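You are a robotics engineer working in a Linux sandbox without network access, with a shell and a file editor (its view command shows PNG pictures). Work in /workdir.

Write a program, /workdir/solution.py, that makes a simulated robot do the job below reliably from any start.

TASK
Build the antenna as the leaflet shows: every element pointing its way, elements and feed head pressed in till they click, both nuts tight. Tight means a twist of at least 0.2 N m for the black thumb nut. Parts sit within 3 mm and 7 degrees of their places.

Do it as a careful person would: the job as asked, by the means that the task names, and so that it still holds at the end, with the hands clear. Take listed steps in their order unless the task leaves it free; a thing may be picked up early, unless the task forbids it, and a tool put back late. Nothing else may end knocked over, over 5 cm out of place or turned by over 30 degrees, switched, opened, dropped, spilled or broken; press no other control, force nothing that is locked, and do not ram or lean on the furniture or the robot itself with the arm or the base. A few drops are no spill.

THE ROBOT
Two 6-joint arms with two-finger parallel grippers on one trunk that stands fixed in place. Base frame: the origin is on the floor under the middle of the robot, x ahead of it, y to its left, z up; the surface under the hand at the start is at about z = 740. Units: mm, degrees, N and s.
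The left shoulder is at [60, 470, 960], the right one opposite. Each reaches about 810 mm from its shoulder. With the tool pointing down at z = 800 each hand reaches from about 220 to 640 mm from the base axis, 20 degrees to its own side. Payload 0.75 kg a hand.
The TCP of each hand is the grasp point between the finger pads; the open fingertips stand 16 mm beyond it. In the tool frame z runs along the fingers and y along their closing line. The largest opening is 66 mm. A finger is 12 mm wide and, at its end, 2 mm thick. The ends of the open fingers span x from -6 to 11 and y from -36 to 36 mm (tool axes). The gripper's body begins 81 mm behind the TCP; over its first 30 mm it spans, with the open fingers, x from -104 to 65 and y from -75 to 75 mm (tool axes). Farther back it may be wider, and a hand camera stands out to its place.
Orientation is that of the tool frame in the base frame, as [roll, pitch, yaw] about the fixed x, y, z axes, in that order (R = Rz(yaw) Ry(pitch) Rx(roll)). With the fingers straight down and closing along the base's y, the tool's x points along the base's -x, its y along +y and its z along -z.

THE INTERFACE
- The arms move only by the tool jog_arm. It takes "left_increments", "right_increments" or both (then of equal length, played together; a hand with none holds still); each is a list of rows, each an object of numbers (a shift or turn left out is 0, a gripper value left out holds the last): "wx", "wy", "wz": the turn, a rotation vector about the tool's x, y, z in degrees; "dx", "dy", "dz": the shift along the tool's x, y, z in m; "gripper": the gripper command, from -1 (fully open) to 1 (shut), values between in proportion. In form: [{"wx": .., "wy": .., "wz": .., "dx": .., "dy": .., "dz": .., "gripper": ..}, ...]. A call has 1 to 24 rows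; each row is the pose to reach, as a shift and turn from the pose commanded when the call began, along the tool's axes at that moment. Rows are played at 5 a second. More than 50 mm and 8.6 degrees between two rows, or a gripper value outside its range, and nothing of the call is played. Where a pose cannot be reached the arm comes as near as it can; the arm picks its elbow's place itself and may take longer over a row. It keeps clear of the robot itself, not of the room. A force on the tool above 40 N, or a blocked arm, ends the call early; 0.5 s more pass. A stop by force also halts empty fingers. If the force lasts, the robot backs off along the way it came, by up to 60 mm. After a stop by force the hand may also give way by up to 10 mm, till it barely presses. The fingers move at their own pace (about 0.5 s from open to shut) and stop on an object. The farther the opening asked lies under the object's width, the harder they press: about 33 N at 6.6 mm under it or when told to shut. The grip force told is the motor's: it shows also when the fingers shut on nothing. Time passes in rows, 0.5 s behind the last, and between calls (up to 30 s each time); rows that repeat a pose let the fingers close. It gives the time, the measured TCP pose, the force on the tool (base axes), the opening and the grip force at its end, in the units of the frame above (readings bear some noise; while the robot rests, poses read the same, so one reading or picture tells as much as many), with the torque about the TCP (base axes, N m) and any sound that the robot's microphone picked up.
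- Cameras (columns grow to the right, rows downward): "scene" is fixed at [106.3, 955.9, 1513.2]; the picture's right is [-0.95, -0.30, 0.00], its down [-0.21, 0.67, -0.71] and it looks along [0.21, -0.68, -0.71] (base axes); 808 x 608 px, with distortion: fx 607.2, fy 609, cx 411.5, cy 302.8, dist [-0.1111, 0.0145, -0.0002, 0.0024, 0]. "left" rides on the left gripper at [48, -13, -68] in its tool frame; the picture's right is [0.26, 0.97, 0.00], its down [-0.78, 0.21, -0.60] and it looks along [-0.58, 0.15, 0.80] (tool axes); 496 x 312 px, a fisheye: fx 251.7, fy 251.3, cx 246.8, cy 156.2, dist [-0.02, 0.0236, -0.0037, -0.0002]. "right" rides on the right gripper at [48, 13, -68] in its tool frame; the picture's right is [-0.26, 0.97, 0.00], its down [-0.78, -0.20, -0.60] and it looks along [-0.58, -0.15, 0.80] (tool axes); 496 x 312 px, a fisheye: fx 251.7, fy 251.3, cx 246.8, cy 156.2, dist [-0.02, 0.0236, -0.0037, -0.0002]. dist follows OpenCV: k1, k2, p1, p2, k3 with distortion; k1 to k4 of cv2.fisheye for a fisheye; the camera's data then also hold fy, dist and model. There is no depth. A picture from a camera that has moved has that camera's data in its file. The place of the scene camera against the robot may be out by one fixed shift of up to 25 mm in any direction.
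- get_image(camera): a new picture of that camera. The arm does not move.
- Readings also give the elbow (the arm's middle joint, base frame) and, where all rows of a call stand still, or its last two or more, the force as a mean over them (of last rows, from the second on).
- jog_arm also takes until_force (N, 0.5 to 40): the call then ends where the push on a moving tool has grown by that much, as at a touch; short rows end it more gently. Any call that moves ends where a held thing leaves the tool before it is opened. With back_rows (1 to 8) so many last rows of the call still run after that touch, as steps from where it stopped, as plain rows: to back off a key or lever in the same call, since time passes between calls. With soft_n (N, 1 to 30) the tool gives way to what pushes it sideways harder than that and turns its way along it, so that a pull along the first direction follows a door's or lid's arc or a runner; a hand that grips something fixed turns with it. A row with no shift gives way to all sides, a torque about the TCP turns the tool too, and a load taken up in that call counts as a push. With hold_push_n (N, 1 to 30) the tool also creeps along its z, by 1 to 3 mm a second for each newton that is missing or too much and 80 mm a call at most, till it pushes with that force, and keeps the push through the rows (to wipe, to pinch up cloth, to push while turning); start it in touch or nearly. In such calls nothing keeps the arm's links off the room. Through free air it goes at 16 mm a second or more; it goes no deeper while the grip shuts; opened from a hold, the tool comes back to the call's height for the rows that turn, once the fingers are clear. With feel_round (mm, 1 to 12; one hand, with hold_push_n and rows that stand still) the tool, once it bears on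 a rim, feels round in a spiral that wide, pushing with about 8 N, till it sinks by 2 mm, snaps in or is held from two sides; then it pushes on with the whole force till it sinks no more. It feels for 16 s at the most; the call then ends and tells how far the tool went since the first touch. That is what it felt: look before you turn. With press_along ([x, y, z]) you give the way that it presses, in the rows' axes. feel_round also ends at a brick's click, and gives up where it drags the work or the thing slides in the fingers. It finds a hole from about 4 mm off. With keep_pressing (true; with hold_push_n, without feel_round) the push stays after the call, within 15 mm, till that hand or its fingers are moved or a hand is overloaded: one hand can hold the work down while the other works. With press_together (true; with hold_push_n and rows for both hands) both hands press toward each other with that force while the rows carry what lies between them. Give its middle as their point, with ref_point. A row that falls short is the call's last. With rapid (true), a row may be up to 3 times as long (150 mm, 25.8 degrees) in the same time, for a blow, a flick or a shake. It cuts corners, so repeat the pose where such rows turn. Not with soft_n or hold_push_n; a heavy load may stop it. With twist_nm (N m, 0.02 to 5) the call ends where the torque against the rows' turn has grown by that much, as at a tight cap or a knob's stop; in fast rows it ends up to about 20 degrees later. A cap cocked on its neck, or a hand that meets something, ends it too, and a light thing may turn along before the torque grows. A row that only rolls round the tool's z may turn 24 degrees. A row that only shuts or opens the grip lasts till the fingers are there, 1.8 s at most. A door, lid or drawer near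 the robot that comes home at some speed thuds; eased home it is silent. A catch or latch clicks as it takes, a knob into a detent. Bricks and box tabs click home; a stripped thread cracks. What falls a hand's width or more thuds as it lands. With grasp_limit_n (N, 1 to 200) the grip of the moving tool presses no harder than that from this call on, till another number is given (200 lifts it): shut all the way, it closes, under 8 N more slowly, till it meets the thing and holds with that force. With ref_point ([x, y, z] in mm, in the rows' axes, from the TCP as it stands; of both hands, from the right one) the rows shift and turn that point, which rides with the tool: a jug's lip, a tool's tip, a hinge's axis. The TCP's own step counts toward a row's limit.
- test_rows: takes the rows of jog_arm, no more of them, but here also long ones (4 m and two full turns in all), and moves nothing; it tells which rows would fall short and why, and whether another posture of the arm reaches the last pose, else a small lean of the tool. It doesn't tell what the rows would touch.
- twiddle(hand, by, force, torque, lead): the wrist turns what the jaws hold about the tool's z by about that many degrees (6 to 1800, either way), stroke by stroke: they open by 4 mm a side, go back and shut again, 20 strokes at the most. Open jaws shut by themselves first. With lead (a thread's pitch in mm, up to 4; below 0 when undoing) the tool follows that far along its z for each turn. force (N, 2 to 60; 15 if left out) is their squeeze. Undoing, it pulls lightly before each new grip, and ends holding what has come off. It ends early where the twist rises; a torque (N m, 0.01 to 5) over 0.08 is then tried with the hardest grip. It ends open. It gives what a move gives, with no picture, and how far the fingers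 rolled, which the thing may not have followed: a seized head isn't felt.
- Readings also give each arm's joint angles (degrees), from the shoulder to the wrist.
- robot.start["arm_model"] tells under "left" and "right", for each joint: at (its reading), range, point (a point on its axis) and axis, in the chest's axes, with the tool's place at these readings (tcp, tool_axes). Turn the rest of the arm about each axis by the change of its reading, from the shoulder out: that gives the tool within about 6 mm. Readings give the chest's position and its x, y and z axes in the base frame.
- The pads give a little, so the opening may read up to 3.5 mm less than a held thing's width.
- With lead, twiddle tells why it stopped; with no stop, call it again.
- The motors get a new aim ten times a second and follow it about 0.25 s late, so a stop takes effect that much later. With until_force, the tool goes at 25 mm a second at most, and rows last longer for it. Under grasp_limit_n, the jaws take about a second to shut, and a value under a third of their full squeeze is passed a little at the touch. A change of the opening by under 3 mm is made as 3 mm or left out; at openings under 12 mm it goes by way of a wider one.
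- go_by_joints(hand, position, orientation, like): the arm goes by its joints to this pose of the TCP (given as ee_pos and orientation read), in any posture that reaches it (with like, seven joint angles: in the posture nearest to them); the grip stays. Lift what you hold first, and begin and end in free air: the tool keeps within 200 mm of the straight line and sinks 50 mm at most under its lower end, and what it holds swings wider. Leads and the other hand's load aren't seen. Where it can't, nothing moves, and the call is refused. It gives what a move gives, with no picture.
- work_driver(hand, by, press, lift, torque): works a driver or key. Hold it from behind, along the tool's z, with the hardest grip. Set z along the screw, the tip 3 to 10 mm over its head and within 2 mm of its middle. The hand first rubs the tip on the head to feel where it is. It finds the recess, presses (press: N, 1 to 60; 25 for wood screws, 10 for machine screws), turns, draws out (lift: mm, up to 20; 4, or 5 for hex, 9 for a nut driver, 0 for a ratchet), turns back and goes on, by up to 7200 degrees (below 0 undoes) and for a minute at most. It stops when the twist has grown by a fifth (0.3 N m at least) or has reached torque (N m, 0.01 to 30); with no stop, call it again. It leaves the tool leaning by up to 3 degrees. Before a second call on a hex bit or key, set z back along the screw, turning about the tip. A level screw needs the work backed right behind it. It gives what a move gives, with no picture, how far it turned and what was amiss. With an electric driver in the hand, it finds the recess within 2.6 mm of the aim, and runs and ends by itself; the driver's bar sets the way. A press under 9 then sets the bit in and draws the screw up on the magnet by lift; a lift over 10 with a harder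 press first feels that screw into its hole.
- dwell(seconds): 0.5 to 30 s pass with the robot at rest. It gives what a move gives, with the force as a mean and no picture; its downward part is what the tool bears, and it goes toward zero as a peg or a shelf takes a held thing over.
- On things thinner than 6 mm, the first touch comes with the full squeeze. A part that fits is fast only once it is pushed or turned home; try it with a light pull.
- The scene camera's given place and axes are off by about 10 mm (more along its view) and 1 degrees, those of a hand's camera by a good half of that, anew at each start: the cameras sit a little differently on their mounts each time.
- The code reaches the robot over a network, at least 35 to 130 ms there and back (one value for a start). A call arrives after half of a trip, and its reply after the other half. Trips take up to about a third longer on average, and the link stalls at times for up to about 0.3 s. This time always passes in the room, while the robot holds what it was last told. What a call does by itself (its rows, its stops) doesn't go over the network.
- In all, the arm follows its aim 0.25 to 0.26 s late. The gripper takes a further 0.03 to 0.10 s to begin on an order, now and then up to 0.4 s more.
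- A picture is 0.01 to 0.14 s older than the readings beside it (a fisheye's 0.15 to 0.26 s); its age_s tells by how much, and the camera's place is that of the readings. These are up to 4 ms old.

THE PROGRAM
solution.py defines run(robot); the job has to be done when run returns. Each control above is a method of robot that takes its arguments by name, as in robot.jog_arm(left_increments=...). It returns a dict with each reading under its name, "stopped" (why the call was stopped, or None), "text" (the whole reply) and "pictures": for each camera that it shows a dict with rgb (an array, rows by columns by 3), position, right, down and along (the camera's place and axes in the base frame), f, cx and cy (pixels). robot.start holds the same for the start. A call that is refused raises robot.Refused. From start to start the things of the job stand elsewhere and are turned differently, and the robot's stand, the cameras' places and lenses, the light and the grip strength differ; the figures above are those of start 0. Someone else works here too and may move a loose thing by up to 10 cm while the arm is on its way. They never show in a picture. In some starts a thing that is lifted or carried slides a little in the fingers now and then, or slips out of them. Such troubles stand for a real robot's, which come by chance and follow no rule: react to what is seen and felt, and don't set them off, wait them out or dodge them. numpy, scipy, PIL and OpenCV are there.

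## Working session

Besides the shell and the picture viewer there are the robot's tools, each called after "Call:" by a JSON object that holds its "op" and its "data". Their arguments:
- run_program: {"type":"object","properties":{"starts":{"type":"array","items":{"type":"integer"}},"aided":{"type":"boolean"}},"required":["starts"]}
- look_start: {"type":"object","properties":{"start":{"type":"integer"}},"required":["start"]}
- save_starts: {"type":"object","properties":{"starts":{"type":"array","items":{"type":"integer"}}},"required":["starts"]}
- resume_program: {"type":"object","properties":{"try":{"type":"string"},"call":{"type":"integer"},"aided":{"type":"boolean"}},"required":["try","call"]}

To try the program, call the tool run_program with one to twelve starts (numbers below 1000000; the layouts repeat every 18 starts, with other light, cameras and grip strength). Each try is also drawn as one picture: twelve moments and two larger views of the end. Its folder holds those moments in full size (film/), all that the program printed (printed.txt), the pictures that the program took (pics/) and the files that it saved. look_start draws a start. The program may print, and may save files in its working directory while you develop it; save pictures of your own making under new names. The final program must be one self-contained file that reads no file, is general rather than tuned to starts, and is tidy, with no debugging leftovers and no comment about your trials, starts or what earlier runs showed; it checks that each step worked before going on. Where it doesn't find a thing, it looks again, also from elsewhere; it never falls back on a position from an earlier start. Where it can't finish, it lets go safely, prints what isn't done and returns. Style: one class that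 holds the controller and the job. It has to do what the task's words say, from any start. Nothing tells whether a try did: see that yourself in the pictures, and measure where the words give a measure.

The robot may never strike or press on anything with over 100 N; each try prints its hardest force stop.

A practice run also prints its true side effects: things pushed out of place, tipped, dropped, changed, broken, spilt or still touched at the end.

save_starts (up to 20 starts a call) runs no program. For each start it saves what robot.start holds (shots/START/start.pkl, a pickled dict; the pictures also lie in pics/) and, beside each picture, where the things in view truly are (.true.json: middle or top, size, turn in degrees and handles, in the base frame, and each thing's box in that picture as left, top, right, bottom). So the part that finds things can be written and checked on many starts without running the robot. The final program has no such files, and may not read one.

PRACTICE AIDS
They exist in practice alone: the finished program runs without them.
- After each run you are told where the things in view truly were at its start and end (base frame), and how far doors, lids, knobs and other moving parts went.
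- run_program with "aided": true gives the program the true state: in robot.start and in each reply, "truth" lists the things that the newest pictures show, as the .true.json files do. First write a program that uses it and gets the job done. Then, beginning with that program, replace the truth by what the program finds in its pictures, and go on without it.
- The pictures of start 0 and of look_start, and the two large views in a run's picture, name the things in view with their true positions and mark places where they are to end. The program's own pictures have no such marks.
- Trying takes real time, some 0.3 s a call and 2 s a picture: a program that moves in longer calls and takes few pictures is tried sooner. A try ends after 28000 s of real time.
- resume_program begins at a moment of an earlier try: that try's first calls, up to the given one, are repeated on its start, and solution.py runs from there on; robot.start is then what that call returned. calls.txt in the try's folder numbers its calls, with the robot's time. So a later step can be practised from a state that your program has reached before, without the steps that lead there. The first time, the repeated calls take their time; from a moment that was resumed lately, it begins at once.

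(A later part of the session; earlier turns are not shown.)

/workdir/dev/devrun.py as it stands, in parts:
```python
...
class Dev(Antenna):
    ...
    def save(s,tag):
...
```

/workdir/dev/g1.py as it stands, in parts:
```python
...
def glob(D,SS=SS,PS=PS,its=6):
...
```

Call:
{"op": "run_program", "data": {"starts": [122,123,124,125,127,128,129,130,131,132,136,138]}}

```text
start 122: the program ran to its end; ended at 2862 s after 1458 calls; force stops 0; side effects: none; picture: runs/045_start122/film.png
truly, at the start (base frame, mm): upper boom middle [228.0, 311.0, 758.0], turned -90.0 degrees; red antenna element middle [552.0, 791.0, 747.0], turned 124.0 degrees; red antenna element middle [536.0, 25.0, 760.0], turned -90.0 degrees; orange antenna element middle [584.0, 561.0, 747.0], turned -58.0 degrees; orange antenna element middle [338.0, -182.0, 747.0], turned -168.0 degrees; yellow antenna element middle [436.0, 774.0, 747.0], turned 64.0 degrees; yellow antenna element middle [682.0, -77.0, 747.0], turned 39.0 degrees; green antenna element middle [576.0, 452.0, 747.0], turned 173.0 degrees; green antenna element middle [571.0, 119.0, 747.0], turned 68.0 degrees; blue antenna element middle [403.0, 384.0, 747.0], turned 83.0 degrees; blue antenna element middle [327.0, 232.0, 747.0], turned 73.0 degrees; purple antenna element middle [555.0, 363.0, 748.0], turned -156.0 degrees; purple antenna element middle [360.0, 67.0, 748.0], turned -96.0 degrees; brass spacer middle [349.0, 303.0, 750.0], turned -48.0 degrees; white spacer middle [296.0, 409.0, 750.0], turned -94.0 degrees; black thumb nut middle [588.0, -116.0, 748.0], turned -86.0 degrees
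truly, at the end (base frame, mm): upper boom middle [450.0, 290.0, 840.0], turned -90.0 degrees; red antenna element middle [520.0, 425.0, 812.0], turned -90.0 degrees; red antenna element middle [380.0, 425.0, 852.0], turned 90.0 degrees; orange antenna element middle [508.0, 368.0, 852.0], turned -90.0 degrees; orange antenna element middle [392.0, 368.0, 812.0], turned 90.0 degrees; yellow antenna element middle [403.0, 317.0, 852.0], turned 90.0 degrees; yellow antenna element middle [498.0, 317.0, 812.0], turned -90.0 degrees; green antenna element middle [411.0, 271.0, 812.0], turned 90.0 degrees; green antenna element middle [489.0, 270.0, 852.0], turned -90.0 degrees; blue antenna element middle [481.0, 229.0, 812.0], turned -89.0 degrees; blue antenna element middle [419.0, 229.0, 852.0], turned 90.0 degrees; purple antenna element middle [424.0, 189.0, 812.0], turned 90.0 degrees; purple antenna element middle [476.0, 189.0, 852.0], turned -90.0 degrees; brass spacer middle [450.0, 464.0, 820.0], turned -51.0 degrees; black thumb nut middle [450.0, 152.0, 858.0], turned -87.0 degrees; black thumb nut middle [450.0, 464.0, 858.0], turned 140.0 degrees
the left arm was stopped: stopped in row 6 (left hand): the held thing left the tool; the commanded pose is now the measured one
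the blue element slipped out of the left hand
The antenna is built.

start 123: the program ran to its end; ended at 2747 s after 1338 calls; force stops 0; side effects: none; picture: runs/045_start123/film.png
truly, at the start (base frame, mm): upper boom middle [233.0, 114.0, 758.0], turned 96.0 degrees; red antenna element middle [598.0, 562.0, 747.0], turned 35.0 degrees; red antenna element middle [573.0, -298.0, 747.0], turned -61.0 degrees; orange antenna element middle [318.0, 476.0, 747.0], turned -86.0 degrees; orange antenna element middle [548.0, 88.0, 747.0], turned -146.0 degrees; yellow antenna element middle [375.0, 278.0, 747.0], turned -124.0 degrees; yellow antenna element middle [304.0, -388.0, 747.0], turned -7.0 degrees; green antenna element middle [582.0, 325.0, 747.0], turned -118.0 degrees; green antenna element middle [333.0, -225.0, 747.0], turned -70.0 degrees; blue antenna element middle [420.0, 581.0, 747.0], turned 50.0 degrees; blue antenna element middle [552.0, -56.0, 747.0], turned -49.0 degrees; purple antenna element middle [297.0, 255.0, 748.0], turned 92.0 degrees; purple antenna element middle [665.0, -213.0, 748.0], turned -171.0 degrees; brass spacer middle [527.0, 177.0, 750.0], turned -102.0 degrees; white spacer middle [335.0, 107.0, 750.0], turned -12.0 degrees; black thumb nut middle [328.0, 158.0, 748.0], turned 78.0 degrees
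truly, at the end (base frame, mm): upper boom middle [450.0, 90.0, 840.0], turned -90.0 degrees; red antenna element middle [521.0, 225.0, 812.0], turned -90.0 degrees; red antenna element middle [380.0, 225.0, 852.0], turned 90.0 degrees; orange antenna element middle [508.0, 169.0, 852.0], turned -90.0 degrees; orange antenna element middle [392.0, 168.0, 812.0], turned 90.0 degrees; yellow antenna element middle [498.0, 117.0, 812.0], turned -90.0 degrees; yellow antenna element middle [403.0, 118.0, 852.0], turned 90.0 degrees; green antenna element middle [489.0, 72.0, 852.0], turned -90.0 degrees; green antenna element middle [411.0, 71.0, 812.0], turned 90.0 degrees; blue antenna element middle [482.0, 29.0, 812.0], turned -90.0 degrees; blue antenna element middle [419.0, 30.0, 852.0], turned 90.0 degrees; purple antenna element middle [424.0, -11.0, 812.0], turned 90.0 degrees; purple antenna element middle [475.0, -11.0, 852.0], turned -90.0 degrees; white spacer middle [450.0, -48.0, 820.0], turned -89.0 degrees; black thumb nut middle [450.0, 264.0, 858.0], turned -49.0 degrees; black thumb nut middle [450.0, -48.0, 858.0], turned -149.0 degrees
the black nut did not go on
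the black nut cannot be brought to its place
the right arm was stopped: stopped in row 7 (right hand): the held thing left the tool; the commanded pose is now the measured one
the purple element slipped out of the right hand
The antenna is built.

start 124: the program ran to its end; ended at 2643 s after 1322 calls; force stops 0; side effects: none; picture: runs/045_start124/film.png
truly, at the start (base frame, mm): upper boom middle [257.0, 276.0, 750.0], turned -86.0 degrees; red antenna element middle [722.0, 641.0, 747.0], turned 17.0 degrees; red antenna element middle [366.0, 279.0, 749.0], turned 150.0 degrees; orange antenna element middle [439.0, 470.0, 747.0], turned -122.0 degrees; orange antenna element middle [626.0, 284.0, 747.0], turned -83.0 degrees; yellow antenna element middle [630.0, 481.0, 747.0], turned 92.0 degrees; yellow antenna element middle [607.0, 9.0, 747.0], turned 49.0 degrees; green antenna element middle [408.0, 774.0, 747.0], turned 75.0 degrees; green antenna element middle [411.0, -70.0, 747.0], turned 84.0 degrees; blue antenna element middle [591.0, 769.0, 747.0], turned -133.0 degrees; blue antenna element middle [440.0, 55.0, 747.0], turned 30.0 degrees; purple antenna element middle [331.0, 718.0, 748.0], turned 113.0 degrees; purple antenna element middle [345.0, -168.0, 748.0], turned 10.0 degrees; brass spacer middle [556.0, 473.0, 750.0], turned -48.0 degrees; white spacer middle [324.0, 403.0, 758.0], turned -12.0 degrees; black thumb nut middle [624.0, 170.0, 748.0], turned -135.0 degrees
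truly, at the end (base frame, mm): upper boom middle [500.0, 290.0, 840.0], turned -90.0 degrees; red antenna element middle [430.0, 424.0, 852.0], turned 90.0 degrees; red antenna element middle [571.0, 425.0, 811.0], turned -90.0 degrees; orange antenna element middle [442.0, 368.0, 812.0], turned 90.0 degrees; orange antenna element middle [558.0, 368.0, 852.0], turned -90.0 degrees; yellow antenna element middle [548.0, 317.0, 812.0], turned -90.0 degrees; yellow antenna element middle [453.0, 317.0, 852.0], turned 90.0 degrees; green antenna element middle [539.0, 271.0, 852.0], turned -90.0 degrees; green antenna element middle [461.0, 271.0, 812.0], turned 90.0 degrees; blue antenna element middle [469.0, 229.0, 852.0], turned 89.0 degrees; blue antenna element middle [532.0, 229.0, 812.0], turned -90.0 degrees; purple antenna element middle [475.0, 189.0, 812.0], turned 90.0 degrees; purple antenna element middle [526.0, 189.0, 852.0], turned -90.0 degrees; brass spacer middle [500.0, 464.0, 820.0], turned 174.0 degrees; white spacer middle [500.0, 152.0, 820.0], turned 46.0 degrees; black thumb nut middle [500.0, 464.0, 858.0], turned 146.0 degrees
The antenna is built.

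start 125: the program ran to its end; ended at 2453 s after 1233 calls; force stops 0; side effects: none; picture: runs/045_start125/film.png
truly, at the start (base frame, mm): upper boom middle [269.0, 302.0, 756.0], turned 98.0 degrees; red antenna element middle [413.0, 821.0, 747.0], turned 165.0 degrees; red antenna element middle [601.0, 278.0, 747.0], turned 70.0 degrees; orange antenna element middle [720.0, 711.0, 747.0], turned -6.0 degrees; orange antenna element middle [626.0, 135.0, 747.0], turned -137.0 degrees; yellow antenna element middle [404.0, 538.0, 747.0], turned 162.0 degrees; yellow antenna element middle [515.0, -140.0, 747.0], turned -129.0 degrees; green antenna element middle [436.0, 725.0, 762.0], turned 90.0 degrees; green antenna element middle [381.0, 94.0, 747.0], turned -167.0 degrees; blue antenna element middle [576.0, 597.0, 747.0], turned -115.0 degrees; blue antenna element middle [468.0, 155.0, 747.0], turned 76.0 degrees; purple antenna element middle [410.0, 387.0, 748.0], turned 3.0 degrees; purple antenna element middle [403.0, -97.0, 748.0], turned -39.0 degrees; brass spacer middle [634.0, 524.0, 750.0], turned -153.0 degrees; white spacer middle [301.0, 555.0, 750.0], turned 142.0 degrees; black thumb nut middle [454.0, 311.0, 749.0], turned 78.0 degrees
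truly, at the end (base frame, mm): upper boom middle [500.0, 340.0, 840.0], turned -90.0 degrees; red antenna element middle [430.0, 475.0, 852.0], turned 90.0 degrees; red antenna element middle [570.0, 476.0, 812.0], turned -90.0 degrees; orange antenna element middle [558.0, 418.0, 852.0], turned -90.0 degrees; orange antenna element middle [442.0, 418.0, 812.0], turned 90.0 degrees; yellow antenna element middle [548.0, 367.0, 812.0], turned -90.0 degrees; yellow antenna element middle [452.0, 367.0, 852.0], turned 90.0 degrees; green antenna element middle [461.0, 321.0, 812.0], turned 90.0 degrees; green antenna element middle [539.0, 321.0, 852.0], turned -90.0 degrees; blue antenna element middle [468.0, 280.0, 852.0], turned 90.0 degrees; purple antenna element middle [474.0, 239.0, 812.0], turned 90.0 degrees; purple antenna element middle [525.0, 239.0, 852.0], turned -90.0 degrees; brass spacer middle [500.0, 514.0, 820.0], turned 12.0 degrees; white spacer middle [500.0, 202.0, 820.0], turned 141.0 degrees; black thumb nut middle [500.0, 514.0, 858.0], turned 177.0 degrees; black thumb nut middle [500.0, 202.0, 858.0], turned -84.0 degrees
the left arm was stopped: stopped in row 4 (left hand): the held thing left the tool; the commanded pose is now the measured one
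the many upper boom slipped out of the left hand
0-dimensional array given. Array must be at least two-dimensional
The antenna is built.

start 127: the program ran to its end; ended at 2814 s after 1420 calls; force stops 0; side effects: none; picture: runs/045_start127/film.png
truly, at the start (base frame, mm): upper boom middle [253.0, 264.0, 758.0], turned -94.0 degrees; red antenna element middle [391.0, 365.0, 747.0], turned 81.0 degrees; red antenna element middle [580.0, 53.0, 747.0], turned 6.0 degrees; orange antenna element middle [545.0, 524.0, 747.0], turned 91.0 degrees; orange antenna element middle [514.0, 143.0, 747.0], turned 86.0 degrees; yellow antenna element middle [410.0, 787.0, 747.0], turned 161.0 degrees; yellow antenna element middle [611.0, -137.0, 747.0], turned -28.0 degrees; green antenna element middle [353.0, 501.0, 747.0], turned 13.0 degrees; green antenna element middle [343.0, 64.0, 747.0], turned 154.0 degrees; blue antenna element middle [705.0, 652.0, 747.0], turned 109.0 degrees; blue antenna element middle [275.0, -145.0, 747.0], turned -9.0 degrees; purple antenna element middle [604.0, 679.0, 748.0], turned -140.0 degrees; purple antenna element middle [587.0, 163.0, 748.0], turned -160.0 degrees; brass spacer middle [590.0, 421.0, 750.0], turned -57.0 degrees; white spacer middle [570.0, 342.0, 750.0], turned 159.0 degrees; black thumb nut middle [440.0, 87.0, 748.0], turned -77.0 degrees
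truly, at the end (base frame, mm): upper boom middle [450.0, 290.0, 840.0], turned -90.0 degrees; red antenna element middle [520.0, 425.0, 812.0], turned -90.0 degrees; red antenna element middle [380.0, 425.0, 852.0], turned 90.0 degrees; orange antenna element middle [508.0, 368.0, 852.0], turned -90.0 degrees; orange antenna element middle [392.0, 368.0, 812.0], turned 90.0 degrees; yellow antenna element middle [498.0, 317.0, 812.0], turned -90.0 degrees; yellow antenna element middle [403.0, 317.0, 852.0], turned 90.0 degrees; green antenna element middle [411.0, 271.0, 812.0], turned 90.0 degrees; green antenna element middle [489.0, 271.0, 852.0], turned -90.0 degrees; blue antenna element middle [482.0, 229.0, 812.0], turned -90.0 degrees; blue antenna element middle [419.0, 229.0, 852.0], turned 90.0 degrees; purple antenna element middle [425.0, 189.0, 812.0], turned 89.0 degrees; purple antenna element middle [476.0, 189.0, 852.0], turned -90.0 degrees; brass spacer middle [450.0, 464.0, 820.0], turned 89.0 degrees; black thumb nut middle [450.0, 464.0, 858.0], turned 111.0 degrees; black thumb nut middle [450.0, 152.0, 858.0], turned -133.0 degrees
the brass spacer did not go on
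The antenna is built.

start 128: the program ran to its end; ended at 2332 s after 1184 calls; force stops 0; side effects: none; picture: runs/045_start128/film.png
truly, at the start (base frame, mm): upper boom middle [426.0, 198.0, 758.0], turned 177.0 degrees; red antenna element middle [668.0, 585.0, 747.0], turned 72.0 degrees; red antenna element middle [311.0, -206.0, 747.0], turned -179.0 degrees; orange antenna element middle [397.0, 458.0, 761.0], turned 90.0 degrees; orange antenna element middle [331.0, -19.0, 761.0], turned 83.0 degrees; yellow antenna element middle [472.0, 348.0, 752.0], turned 86.0 degrees; yellow antenna element middle [569.0, 76.0, 747.0], turned -155.0 degrees; green antenna element middle [389.0, 684.0, 747.0], turned 67.0 degrees; green antenna element middle [328.0, -303.0, 747.0], turned -12.0 degrees; blue antenna element middle [594.0, 281.0, 747.0], turned -99.0 degrees; blue antenna element middle [580.0, -35.0, 747.0], turned -128.0 degrees; purple antenna element middle [602.0, 408.0, 748.0], turned -56.0 degrees; purple antenna element middle [648.0, -148.0, 748.0], turned -24.0 degrees; brass spacer middle [384.0, 513.0, 750.0], turned 78.0 degrees; white spacer middle [283.0, 338.0, 750.0], turned -104.0 degrees; black thumb nut middle [576.0, -236.0, 748.0], turned 167.0 degrees
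truly, at the end (base frame, mm): upper boom middle [450.0, 190.0, 840.0], turned -90.0 degrees; red antenna element middle [520.0, 325.0, 812.0], turned -90.0 degrees; red antenna element middle [379.0, 325.0, 852.0], turned 90.0 degrees; orange antenna element middle [392.0, 268.0, 812.0], turned 90.0 degrees; orange antenna element middle [508.0, 268.0, 852.0], turned -90.0 degrees; yellow antenna element middle [402.0, 217.0, 852.0], turned 90.0 degrees; yellow antenna element middle [498.0, 217.0, 812.0], turned -90.0 degrees; green antenna element middle [411.0, 171.0, 812.0], turned 90.0 degrees; green antenna element middle [489.0, 171.0, 852.0], turned -90.0 degrees; blue antenna element middle [481.0, 129.0, 812.0], turned -90.0 degrees; blue antenna element middle [418.0, 129.0, 852.0], turned 90.0 degrees; purple antenna element middle [475.0, 89.0, 852.0], turned -90.0 degrees; white spacer middle [449.0, 52.0, 820.0], turned 33.0 degrees; black thumb nut middle [450.0, 52.0, 858.0], turned -164.0 degrees; feed head middle [450.0, 13.0, 855.0], turned 180.0 degrees; spacer board middle [255.0, 500.0, 750.0], turned -90.0 degrees
The antenna is built.

start 129: the program ran to its end; ended at 2708 s after 1373 calls; force stops 0; side effects: none; picture: runs/045_start129/film.png
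truly, at the start (base frame, mm): upper boom middle [296.0, 211.0, 750.0], turned 90.0 degrees; red antenna element middle [511.0, 422.0, 747.0], turned -18.0 degrees; red antenna element middle [585.0, -113.0, 747.0], turned -13.0 degrees; orange antenna element middle [388.0, 221.0, 751.0], turned 108.0 degrees; orange antenna element middle [318.0, -284.0, 747.0], turned -78.0 degrees; yellow antenna element middle [575.0, 238.0, 747.0], turned -55.0 degrees; yellow antenna element middle [547.0, 29.0, 747.0], turned 156.0 degrees; green antenna element middle [282.0, 645.0, 747.0], turned 171.0 degrees; green antenna element middle [637.0, -243.0, 747.0], turned 168.0 degrees; blue antenna element middle [567.0, 576.0, 747.0], turned -100.0 degrees; blue antenna element middle [269.0, -24.0, 753.0], turned 103.0 degrees; purple antenna element middle [333.0, 468.0, 761.0], turned -119.0 degrees; purple antenna element middle [336.0, -151.0, 748.0], turned -163.0 degrees; brass spacer middle [327.0, 229.0, 750.0], turned -158.0 degrees; white spacer middle [643.0, 504.0, 750.0], turned 16.0 degrees; black thumb nut middle [227.0, 32.0, 748.0], turned -136.0 degrees
truly, at the end (base frame, mm): upper boom middle [450.0, 190.0, 840.0], turned -90.0 degrees; red antenna element middle [521.0, 325.0, 812.0], turned -90.0 degrees; red antenna element middle [380.0, 325.0, 852.0], turned 90.0 degrees; orange antenna element middle [392.0, 268.0, 812.0], turned 90.0 degrees; orange antenna element middle [508.0, 268.0, 852.0], turned -89.0 degrees; yellow antenna element middle [497.0, 217.0, 812.0], turned -90.0 degrees; yellow antenna element middle [403.0, 217.0, 852.0], turned 90.0 degrees; green antenna element middle [411.0, 171.0, 812.0], turned 90.0 degrees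; green antenna element middle [489.0, 171.0, 852.0], turned -90.0 degrees; blue antenna element middle [418.0, 129.0, 852.0], turned 90.0 degrees; blue antenna element middle [482.0, 129.0, 812.0], turned -90.0 degrees; purple antenna element middle [475.0, 89.0, 852.0], turned -90.0 degrees; purple antenna element middle [425.0, 89.0, 812.0], turned 91.0 degrees; brass spacer middle [450.0, 364.0, 820.0], turned -60.0 degrees; white spacer middle [450.0, 52.0, 820.0], turned -99.0 degrees; black thumb nut middle [450.0, 364.0, 858.0], turned 113.0 degrees
the left arm cannot reach that far
The antenna is built.

start 130: the program ran to its end; ended at 2630 s after 1381 calls; force stops 0; side effects: none; picture: runs/045_start130/film.png
truly, at the start (base frame, mm): upper boom middle [249.0, 164.0, 758.0], turned -88.0 degrees; red antenna element middle [432.0, 412.0, 747.0], turned -177.0 degrees; red antenna element middle [468.0, -253.0, 747.0], turned 164.0 degrees; orange antenna element middle [653.0, 560.0, 747.0], turned -106.0 degrees; orange antenna element middle [569.0, -106.0, 747.0], turned -24.0 degrees; yellow antenna element middle [589.0, 279.0, 747.0], turned 49.0 degrees; yellow antenna element middle [513.0, -175.0, 761.0], turned -90.0 degrees; green antenna element middle [551.0, 510.0, 747.0], turned -70.0 degrees; green antenna element middle [577.0, 80.0, 747.0], turned 50.0 degrees; blue antenna element middle [334.0, 548.0, 747.0], turned -67.0 degrees; blue antenna element middle [393.0, -5.0, 747.0], turned 72.0 degrees; purple antenna element middle [413.0, 659.0, 748.0], turned -153.0 degrees; purple antenna element middle [327.0, -178.0, 748.0], turned 76.0 degrees; brass spacer middle [200.0, 458.0, 750.0], turned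 -90.0 degrees; white spacer middle [351.0, 219.0, 750.0], turned 168.0 degrees; black thumb nut middle [296.0, -23.0, 748.0], turned -79.0 degrees
truly, at the end (base frame, mm): upper boom middle [450.0, 190.0, 840.0], turned -90.0 degrees; red antenna element middle [520.0, 326.0, 812.0], turned -90.0 degrees; red antenna element middle [380.0, 326.0, 852.0], turned 90.0 degrees; orange antenna element middle [392.0, 268.0, 812.0], turned 90.0 degrees; orange antenna element middle [508.0, 268.0, 852.0], turned -90.0 degrees; yellow antenna element middle [498.0, 217.0, 812.0], turned -90.0 degrees; yellow antenna element middle [403.0, 217.0, 852.0], turned 90.0 degrees; green antenna element middle [489.0, 172.0, 852.0], turned -90.0 degrees; green antenna element middle [411.0, 170.0, 812.0], turned 91.0 degrees; blue antenna element middle [419.0, 130.0, 852.0], turned 90.0 degrees; blue antenna element middle [481.0, 128.0, 812.0], turned -92.0 degrees; purple antenna element middle [424.0, 89.0, 812.0], turned 90.0 degrees; purple antenna element middle [476.0, 89.0, 852.0], turned -90.0 degrees; white spacer middle [450.0, 52.0, 820.0], turned -180.0 degrees; black thumb nut middle [450.0, 364.0, 858.0], turned 53.0 degrees; black thumb nut middle [450.0, 52.0, 858.0], turned -76.0 degrees
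the left hand missed the red element
the red element slipped out of the left hand
the left arm was stopped: stopped in row 5 (left hand): the held thing left the tool; the commanded pose is now the measured one
the brass spacer slipped out of the left hand
The antenna is built.

start 131: the program ran to its end; ended at 2591 s after 1284 calls; force stops 0; side effects: none; picture: runs/045_start131/film.png
truly, at the start (base frame, mm): upper boom middle [230.0, 169.0, 758.0], turned -84.0 degrees; red antenna element middle [601.0, 573.0, 747.0], turned 120.0 degrees; red antenna element middle [570.0, -71.0, 747.0], turned 21.0 degrees; orange antenna element middle [570.0, 448.0, 747.0], turned -4.0 degrees; orange antenna element middle [367.0, -75.0, 761.0], turned 90.0 degrees; yellow antenna element middle [559.0, 366.0, 747.0], turned -160.0 degrees; yellow antenna element middle [452.0, -1.0, 747.0], turned 160.0 degrees; green antenna element middle [325.0, 499.0, 747.0], turned -84.0 degrees; green antenna element middle [497.0, -275.0, 747.0], turned -71.0 degrees; blue antenna element middle [366.0, 184.0, 747.0], turned 17.0 degrees; blue antenna element middle [393.0, -296.0, 747.0], turned -122.0 degrees; purple antenna element middle [320.0, 373.0, 748.0], turned -4.0 degrees; purple antenna element middle [644.0, -202.0, 748.0], turned -13.0 degrees; brass spacer middle [377.0, 536.0, 750.0], turned 89.0 degrees; white spacer middle [291.0, 247.0, 750.0], turned -79.0 degrees; black thumb nut middle [202.0, -134.0, 748.0], turned -94.0 degrees
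truly, at the end (base frame, mm): upper boom middle [450.0, 190.0, 840.0], turned -90.0 degrees; red antenna element middle [521.0, 325.0, 812.0], turned -90.0 degrees; red antenna element middle [380.0, 325.0, 852.0], turned 90.0 degrees; orange antenna element middle [508.0, 268.0, 852.0], turned -90.0 degrees; orange antenna element middle [392.0, 268.0, 812.0], turned 90.0 degrees; yellow antenna element middle [403.0, 217.0, 852.0], turned 90.0 degrees; yellow antenna element middle [498.0, 217.0, 812.0], turned -90.0 degrees; green antenna element middle [411.0, 171.0, 812.0], turned 90.0 degrees; green antenna element middle [489.0, 171.0, 852.0], turned -90.0 degrees; blue antenna element middle [482.0, 129.0, 812.0], turned -90.0 degrees; blue antenna element middle [419.0, 129.0, 852.0], turned 90.0 degrees; purple antenna element middle [425.0, 89.0, 812.0], turned 90.0 degrees; purple antenna element middle [476.0, 89.0, 852.0], turned -90.0 degrees; white spacer middle [450.0, 52.0, 820.0], turned 12.0 degrees; black thumb nut middle [450.0, 364.0, 858.0], turned -51.0 degrees; black thumb nut middle [450.0, 52.0, 858.0], turned 180.0 degrees
the left arm was stopped: stopped in row 7 (left hand): the held thing left the tool; the commanded pose is now the measured one
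the brass spacer slipped out of the left hand
The antenna is built.

start 132: the program ran to its end; ended at 2748 s after 1361 calls; force stops 0; side effects: none; picture: runs/045_start132/film.png
truly, at the start (base frame, mm): upper boom middle [239.0, 223.0, 758.0], turned -86.0 degrees; red antenna element middle [363.0, 594.0, 747.0], turned 86.0 degrees; red antenna element middle [622.0, -69.0, 760.0], turned -90.0 degrees; orange antenna element middle [397.0, 205.0, 747.0], turned 92.0 degrees; orange antenna element middle [581.0, 185.0, 747.0], turned -59.0 degrees; yellow antenna element middle [562.0, 372.0, 747.0], turned 40.0 degrees; yellow antenna element middle [341.0, -144.0, 751.0], turned -78.0 degrees; green antenna element middle [335.0, 233.0, 747.0], turned -111.0 degrees; green antenna element middle [407.0, 81.0, 752.0], turned 133.0 degrees; blue antenna element middle [593.0, 492.0, 747.0], turned -95.0 degrees; blue antenna element middle [482.0, 101.0, 752.0], turned 0.0 degrees; purple antenna element middle [276.0, 620.0, 748.0], turned 97.0 degrees; purple antenna element middle [590.0, 30.0, 748.0], turned -113.0 degrees; brass spacer middle [324.0, 381.0, 750.0], turned 89.0 degrees; white spacer middle [306.0, 446.0, 750.0], turned 37.0 degrees; black thumb nut middle [423.0, -97.0, 748.0], turned -23.0 degrees
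truly, at the end (base frame, mm): upper boom middle [450.0, 190.0, 840.0], turned -90.0 degrees; red antenna element middle [520.0, 325.0, 812.0], turned -90.0 degrees; red antenna element middle [380.0, 325.0, 852.0], turned 90.0 degrees; orange antenna element middle [392.0, 268.0, 812.0], turned 90.0 degrees; orange antenna element middle [508.0, 269.0, 852.0], turned -89.0 degrees; yellow antenna element middle [498.0, 217.0, 812.0], turned -90.0 degrees; yellow antenna element middle [403.0, 217.0, 852.0], turned 90.0 degrees; green antenna element middle [489.0, 171.0, 852.0], turned -90.0 degrees; green antenna element middle [411.0, 171.0, 812.0], turned 90.0 degrees; blue antenna element middle [419.0, 129.0, 852.0], turned 90.0 degrees; blue antenna element middle [481.0, 129.0, 812.0], turned -90.0 degrees; purple antenna element middle [476.0, 89.0, 852.0], turned -90.0 degrees; purple antenna element middle [425.0, 89.0, 812.0], turned 90.0 degrees; white spacer middle [450.0, 52.0, 820.0], turned 140.0 degrees; black thumb nut middle [450.0, 52.0, 858.0], turned -62.0 degrees; feed head middle [450.0, 13.0, 856.0], turned 180.0 degrees
The antenna is built.

start 136: the program ran to its end; ended at 2655 s after 1370 calls; force stops 0; side effects: none; picture: runs/045_start136/film.png
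truly, at the start (base frame, mm): upper boom middle [271.0, 294.0, 756.0], turned 99.0 degrees; red antenna element middle [475.0, 816.0, 747.0], turned -171.0 degrees; red antenna element middle [570.0, 157.0, 747.0], turned 90.0 degrees; orange antenna element middle [695.0, 755.0, 747.0], turned 79.0 degrees; orange antenna element middle [613.0, 322.0, 747.0], turned 173.0 degrees; yellow antenna element middle [488.0, 559.0, 747.0], turned 7.0 degrees; yellow antenna element middle [610.0, 4.0, 747.0], turned 4.0 degrees; green antenna element middle [408.0, 432.0, 747.0], turned -54.0 degrees; green antenna element middle [402.0, -124.0, 747.0], turned -142.0 degrees; blue antenna element middle [610.0, 587.0, 747.0], turned -157.0 degrees; blue antenna element middle [291.0, -98.0, 747.0], turned -169.0 degrees; purple antenna element middle [617.0, 464.0, 748.0], turned -36.0 degrees; purple antenna element middle [406.0, 118.0, 748.0], turned 4.0 degrees; brass spacer middle [375.0, 693.0, 750.0], turned -179.0 degrees; white spacer middle [344.0, 332.0, 750.0], turned 74.0 degrees; black thumb nut middle [446.0, 317.0, 748.0], turned 15.0 degrees
truly, at the end (base frame, mm): upper boom middle [500.0, 340.0, 840.0], turned -90.0 degrees; red antenna element middle [430.0, 475.0, 852.0], turned 90.0 degrees; red antenna element middle [570.0, 476.0, 812.0], turned -89.0 degrees; orange antenna element middle [558.0, 418.0, 852.0], turned -89.0 degrees; orange antenna element middle [442.0, 418.0, 812.0], turned 90.0 degrees; yellow antenna element middle [547.0, 367.0, 812.0], turned -90.0 degrees; yellow antenna element middle [453.0, 367.0, 852.0], turned 90.0 degrees; green antenna element middle [461.0, 321.0, 812.0], turned 90.0 degrees; green antenna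 element middle [539.0, 321.0, 852.0], turned -89.0 degrees; blue antenna element middle [469.0, 279.0, 852.0], turned 90.0 degrees; blue antenna element middle [532.0, 279.0, 812.0], turned -90.0 degrees; purple antenna element middle [474.0, 239.0, 812.0], turned 90.0 degrees; purple antenna element middle [526.0, 239.0, 852.0], turned -90.0 degrees; brass spacer middle [500.0, 514.0, 820.0], turned -133.0 degrees; black thumb nut middle [500.0, 202.0, 858.0], turned -124.0 degrees; black thumb nut middle [500.0, 514.0, 858.0], turned -25.0 degrees
the left arm was stopped: stopped in row 7 (left hand): the held thing left the tool; the commanded pose is now the measured one
the orange element slipped out of the left hand
the left arm finds no free way
The antenna is built.

start 138: the program ran to its end; ended at 2549 s after 1352 calls; force stops 0; side effects: none; picture: runs/045_start138/film.png
truly, at the start (base frame, mm): upper boom middle [252.0, 279.0, 758.0], turned -90.0 degrees; red antenna element middle [558.0, 624.0, 747.0], turned 41.0 degrees; red antenna element middle [427.0, 275.0, 750.0], turned -67.0 degrees; orange antenna element middle [455.0, 791.0, 747.0], turned 60.0 degrees; orange antenna element middle [490.0, 86.0, 761.0], turned 92.0 degrees; yellow antenna element middle [407.0, 521.0, 747.0], turned -178.0 degrees; yellow antenna element middle [407.0, 178.0, 752.0], turned 122.0 degrees; green antenna element middle [541.0, 366.0, 747.0], turned -12.0 degrees; green antenna element middle [289.0, -130.0, 747.0], turned 71.0 degrees; blue antenna element middle [546.0, 469.0, 747.0], turned -34.0 degrees; blue antenna element middle [577.0, 178.0, 747.0], turned -95.0 degrees; purple antenna element middle [334.0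, 630.0, 748.0], turned -61.0 degrees; purple antenna element middle [330.0, 6.0, 748.0], turned 68.0 degrees; brass spacer middle [288.0, 713.0, 750.0], turned 58.0 degrees; white spacer middle [211.0, 415.0, 750.0], turned 100.0 degrees; black thumb nut middle [656.0, -87.0, 748.0], turned -142.0 degrees
truly, at the end (base frame, mm): upper boom middle [450.0, 290.0, 840.0], turned -90.0 degrees; red antenna element middle [521.0, 425.0, 812.0], turned -90.0 degrees; red antenna element middle [380.0, 425.0, 852.0], turned 90.0 degrees; orange antenna element middle [508.0, 368.0, 851.0], turned -90.0 degrees; orange antenna element middle [392.0, 368.0, 812.0], turned 90.0 degrees; yellow antenna element middle [403.0, 317.0, 852.0], turned 90.0 degrees; yellow antenna element middle [498.0, 317.0, 812.0], turned -90.0 degrees; green antenna element middle [411.0, 271.0, 812.0], turned 90.0 degrees; green antenna element middle [489.0, 271.0, 852.0], turned -90.0 degrees; blue antenna element middle [418.0, 230.0, 852.0], turned 90.0 degrees; blue antenna element middle [481.0, 229.0, 812.0], turned -90.0 degrees; purple antenna element middle [425.0, 189.0, 812.0], turned 90.0 degrees; purple antenna element middle [475.0, 189.0, 852.0], turned -90.0 degrees; brass spacer middle [450.0, 464.0, 820.0], turned -2.0 degrees; black thumb nut middle [450.0, 464.0, 858.0], turned -77.0 degrees; black thumb nut middle [450.0, 152.0, 858.0], turned 162.0 degrees
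the left arm finds no free way
the left arm was stopped: stopped in row 21 (left hand): the held thing left the tool; the commanded pose is now the measured one
the red element slipped out of the left hand
The antenna is built.
```

```bash
cd /workdir; ls runs/045_start122 runs/045_start122/film; python3 -c "
from PIL import Image
import glob
for f in sorted(glob.glob('runs/045_start122/film/*')): 
    if f.endswith('png'): print(f, Image.open(f).size)
print(Image.open('runs/045_start122/film.png').size)"; tail -3 runs/045_start122/calls.txt | cut -c1-300; cat runs/045_start122/printed.txt | cut -c1-300 | tail
```

```text
runs/045_start122:
calls.txt
film
film.png
pics
printed.txt
solution.py

runs/045_start122/film:
00_0s.png
01_60s.png
02_114s.png
03_236s.png
04_431s.png
05_671s.png
06_976s.png
07_1211s.png
08_1494s.png
09_1946s.png
10_2403s.png
11_2862s.png
runs/045_start122/film/00_0s.png (640, 400)
runs/045_start122/film/01_60s.png (640, 400)
runs/045_start122/film/02_114s.png (640, 400)
runs/045_start122/film/03_236s.png (640, 400)
runs/045_start122/film/04_431s.png (640, 400)
runs/045_start122/film/05_671s.png (640, 400)
runs/045_start122/film/06_976s.png (640, 400)
runs/045_start122/film/07_1211s.png (640, 400)
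runs/045_start122/film/08_1494s.png (640, 400)
runs/045_start122/film/09_1946s.png (640, 400)
runs/045_start122/film/10_2403s.png (640, 400)
runs/045_start122/film/11_2862s.png (640, 400)
(1280, 1000)
1456 2856.7 s dwell
1457 2856.8 s get_image
1458 2862.2 s jog_arm
the left arm was stopped: stopped in row 6 (left hand): the held thing left the tool; the commanded pose is now the measured one
the blue element slipped out of the left hand
The antenna is built.
```

View /workdir/runs/045_start125/film.png

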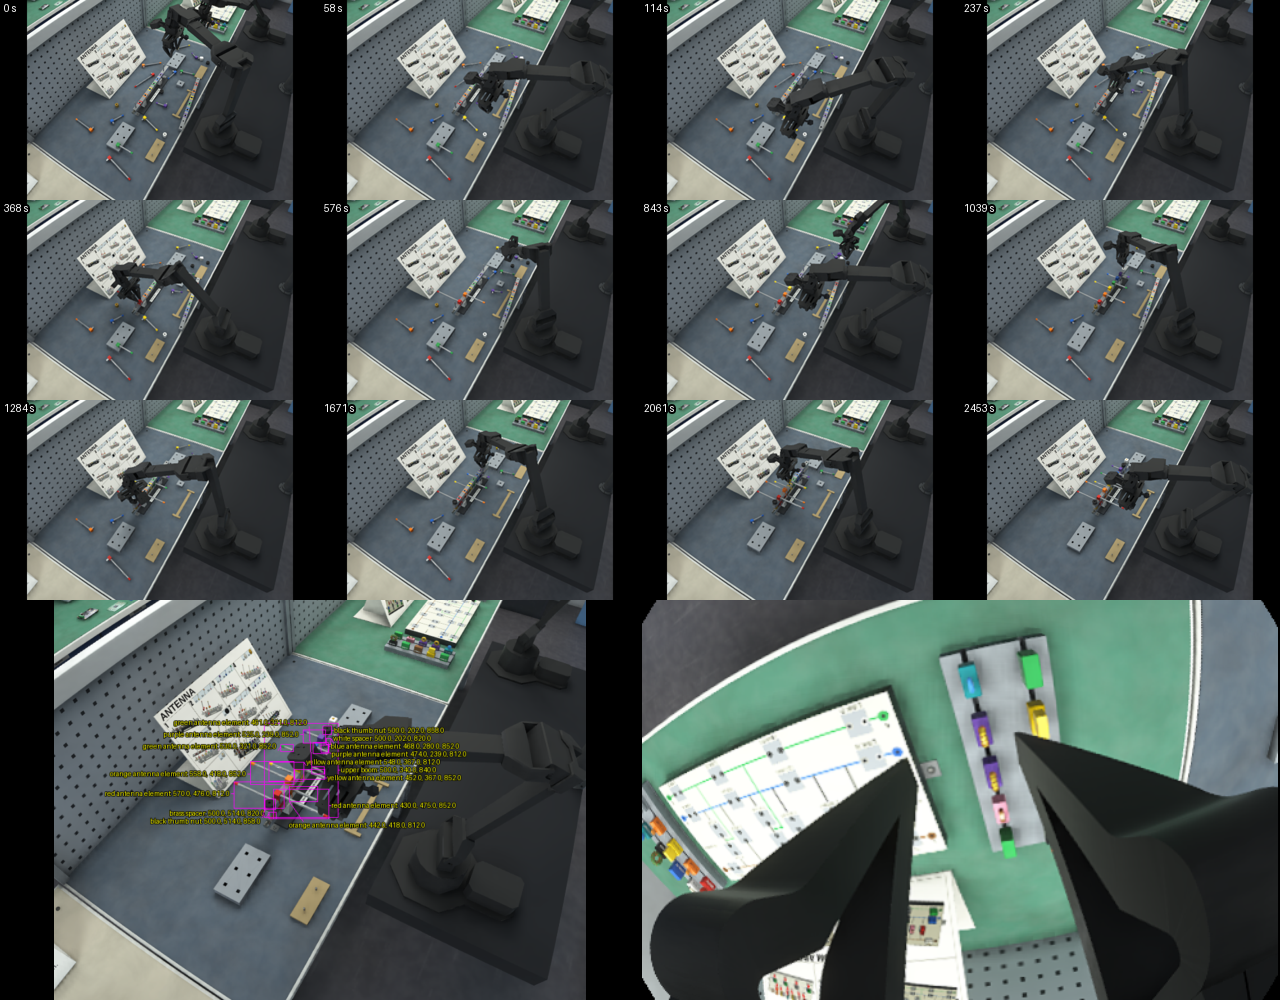

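```bash
cd /workdir; ls runs/045_start122/pics | tail -4; python3 - <<'EOF'
from PIL import Image, ImageDraw
import glob
runs=sorted(glob.glob('runs/045_start*'))
M=Image.new('RGB',(496*3,312*4))
for i,r in enumerate(runs):
    fs=sorted(glob.glob(r+'/pics/*.png'),key=lambda f:int(f.split('/')[-1].split('_')[0]))
    im=Image.open(fs[-1]).convert('RGB').resize((496,312)); ImageDraw.Draw(im).text((4,4),r[-3:]+' '+fs[-1].split('/')[-1],fill=(255,255,0))
    M.paste(im,(496*(i%3),312*(i//3)))
M.save('v/end045.png')
EOF
sed -n 1,5p runs/045_start122/calls.txt
```

```text
954_right.json
954_right.png
965_right.json
965_right.png
1 8.0 s jog_arm
2 9.2 s jog_arm
3 11.6 s jog_arm
4 12.7 s dwell
5 12.8 s get_image
```

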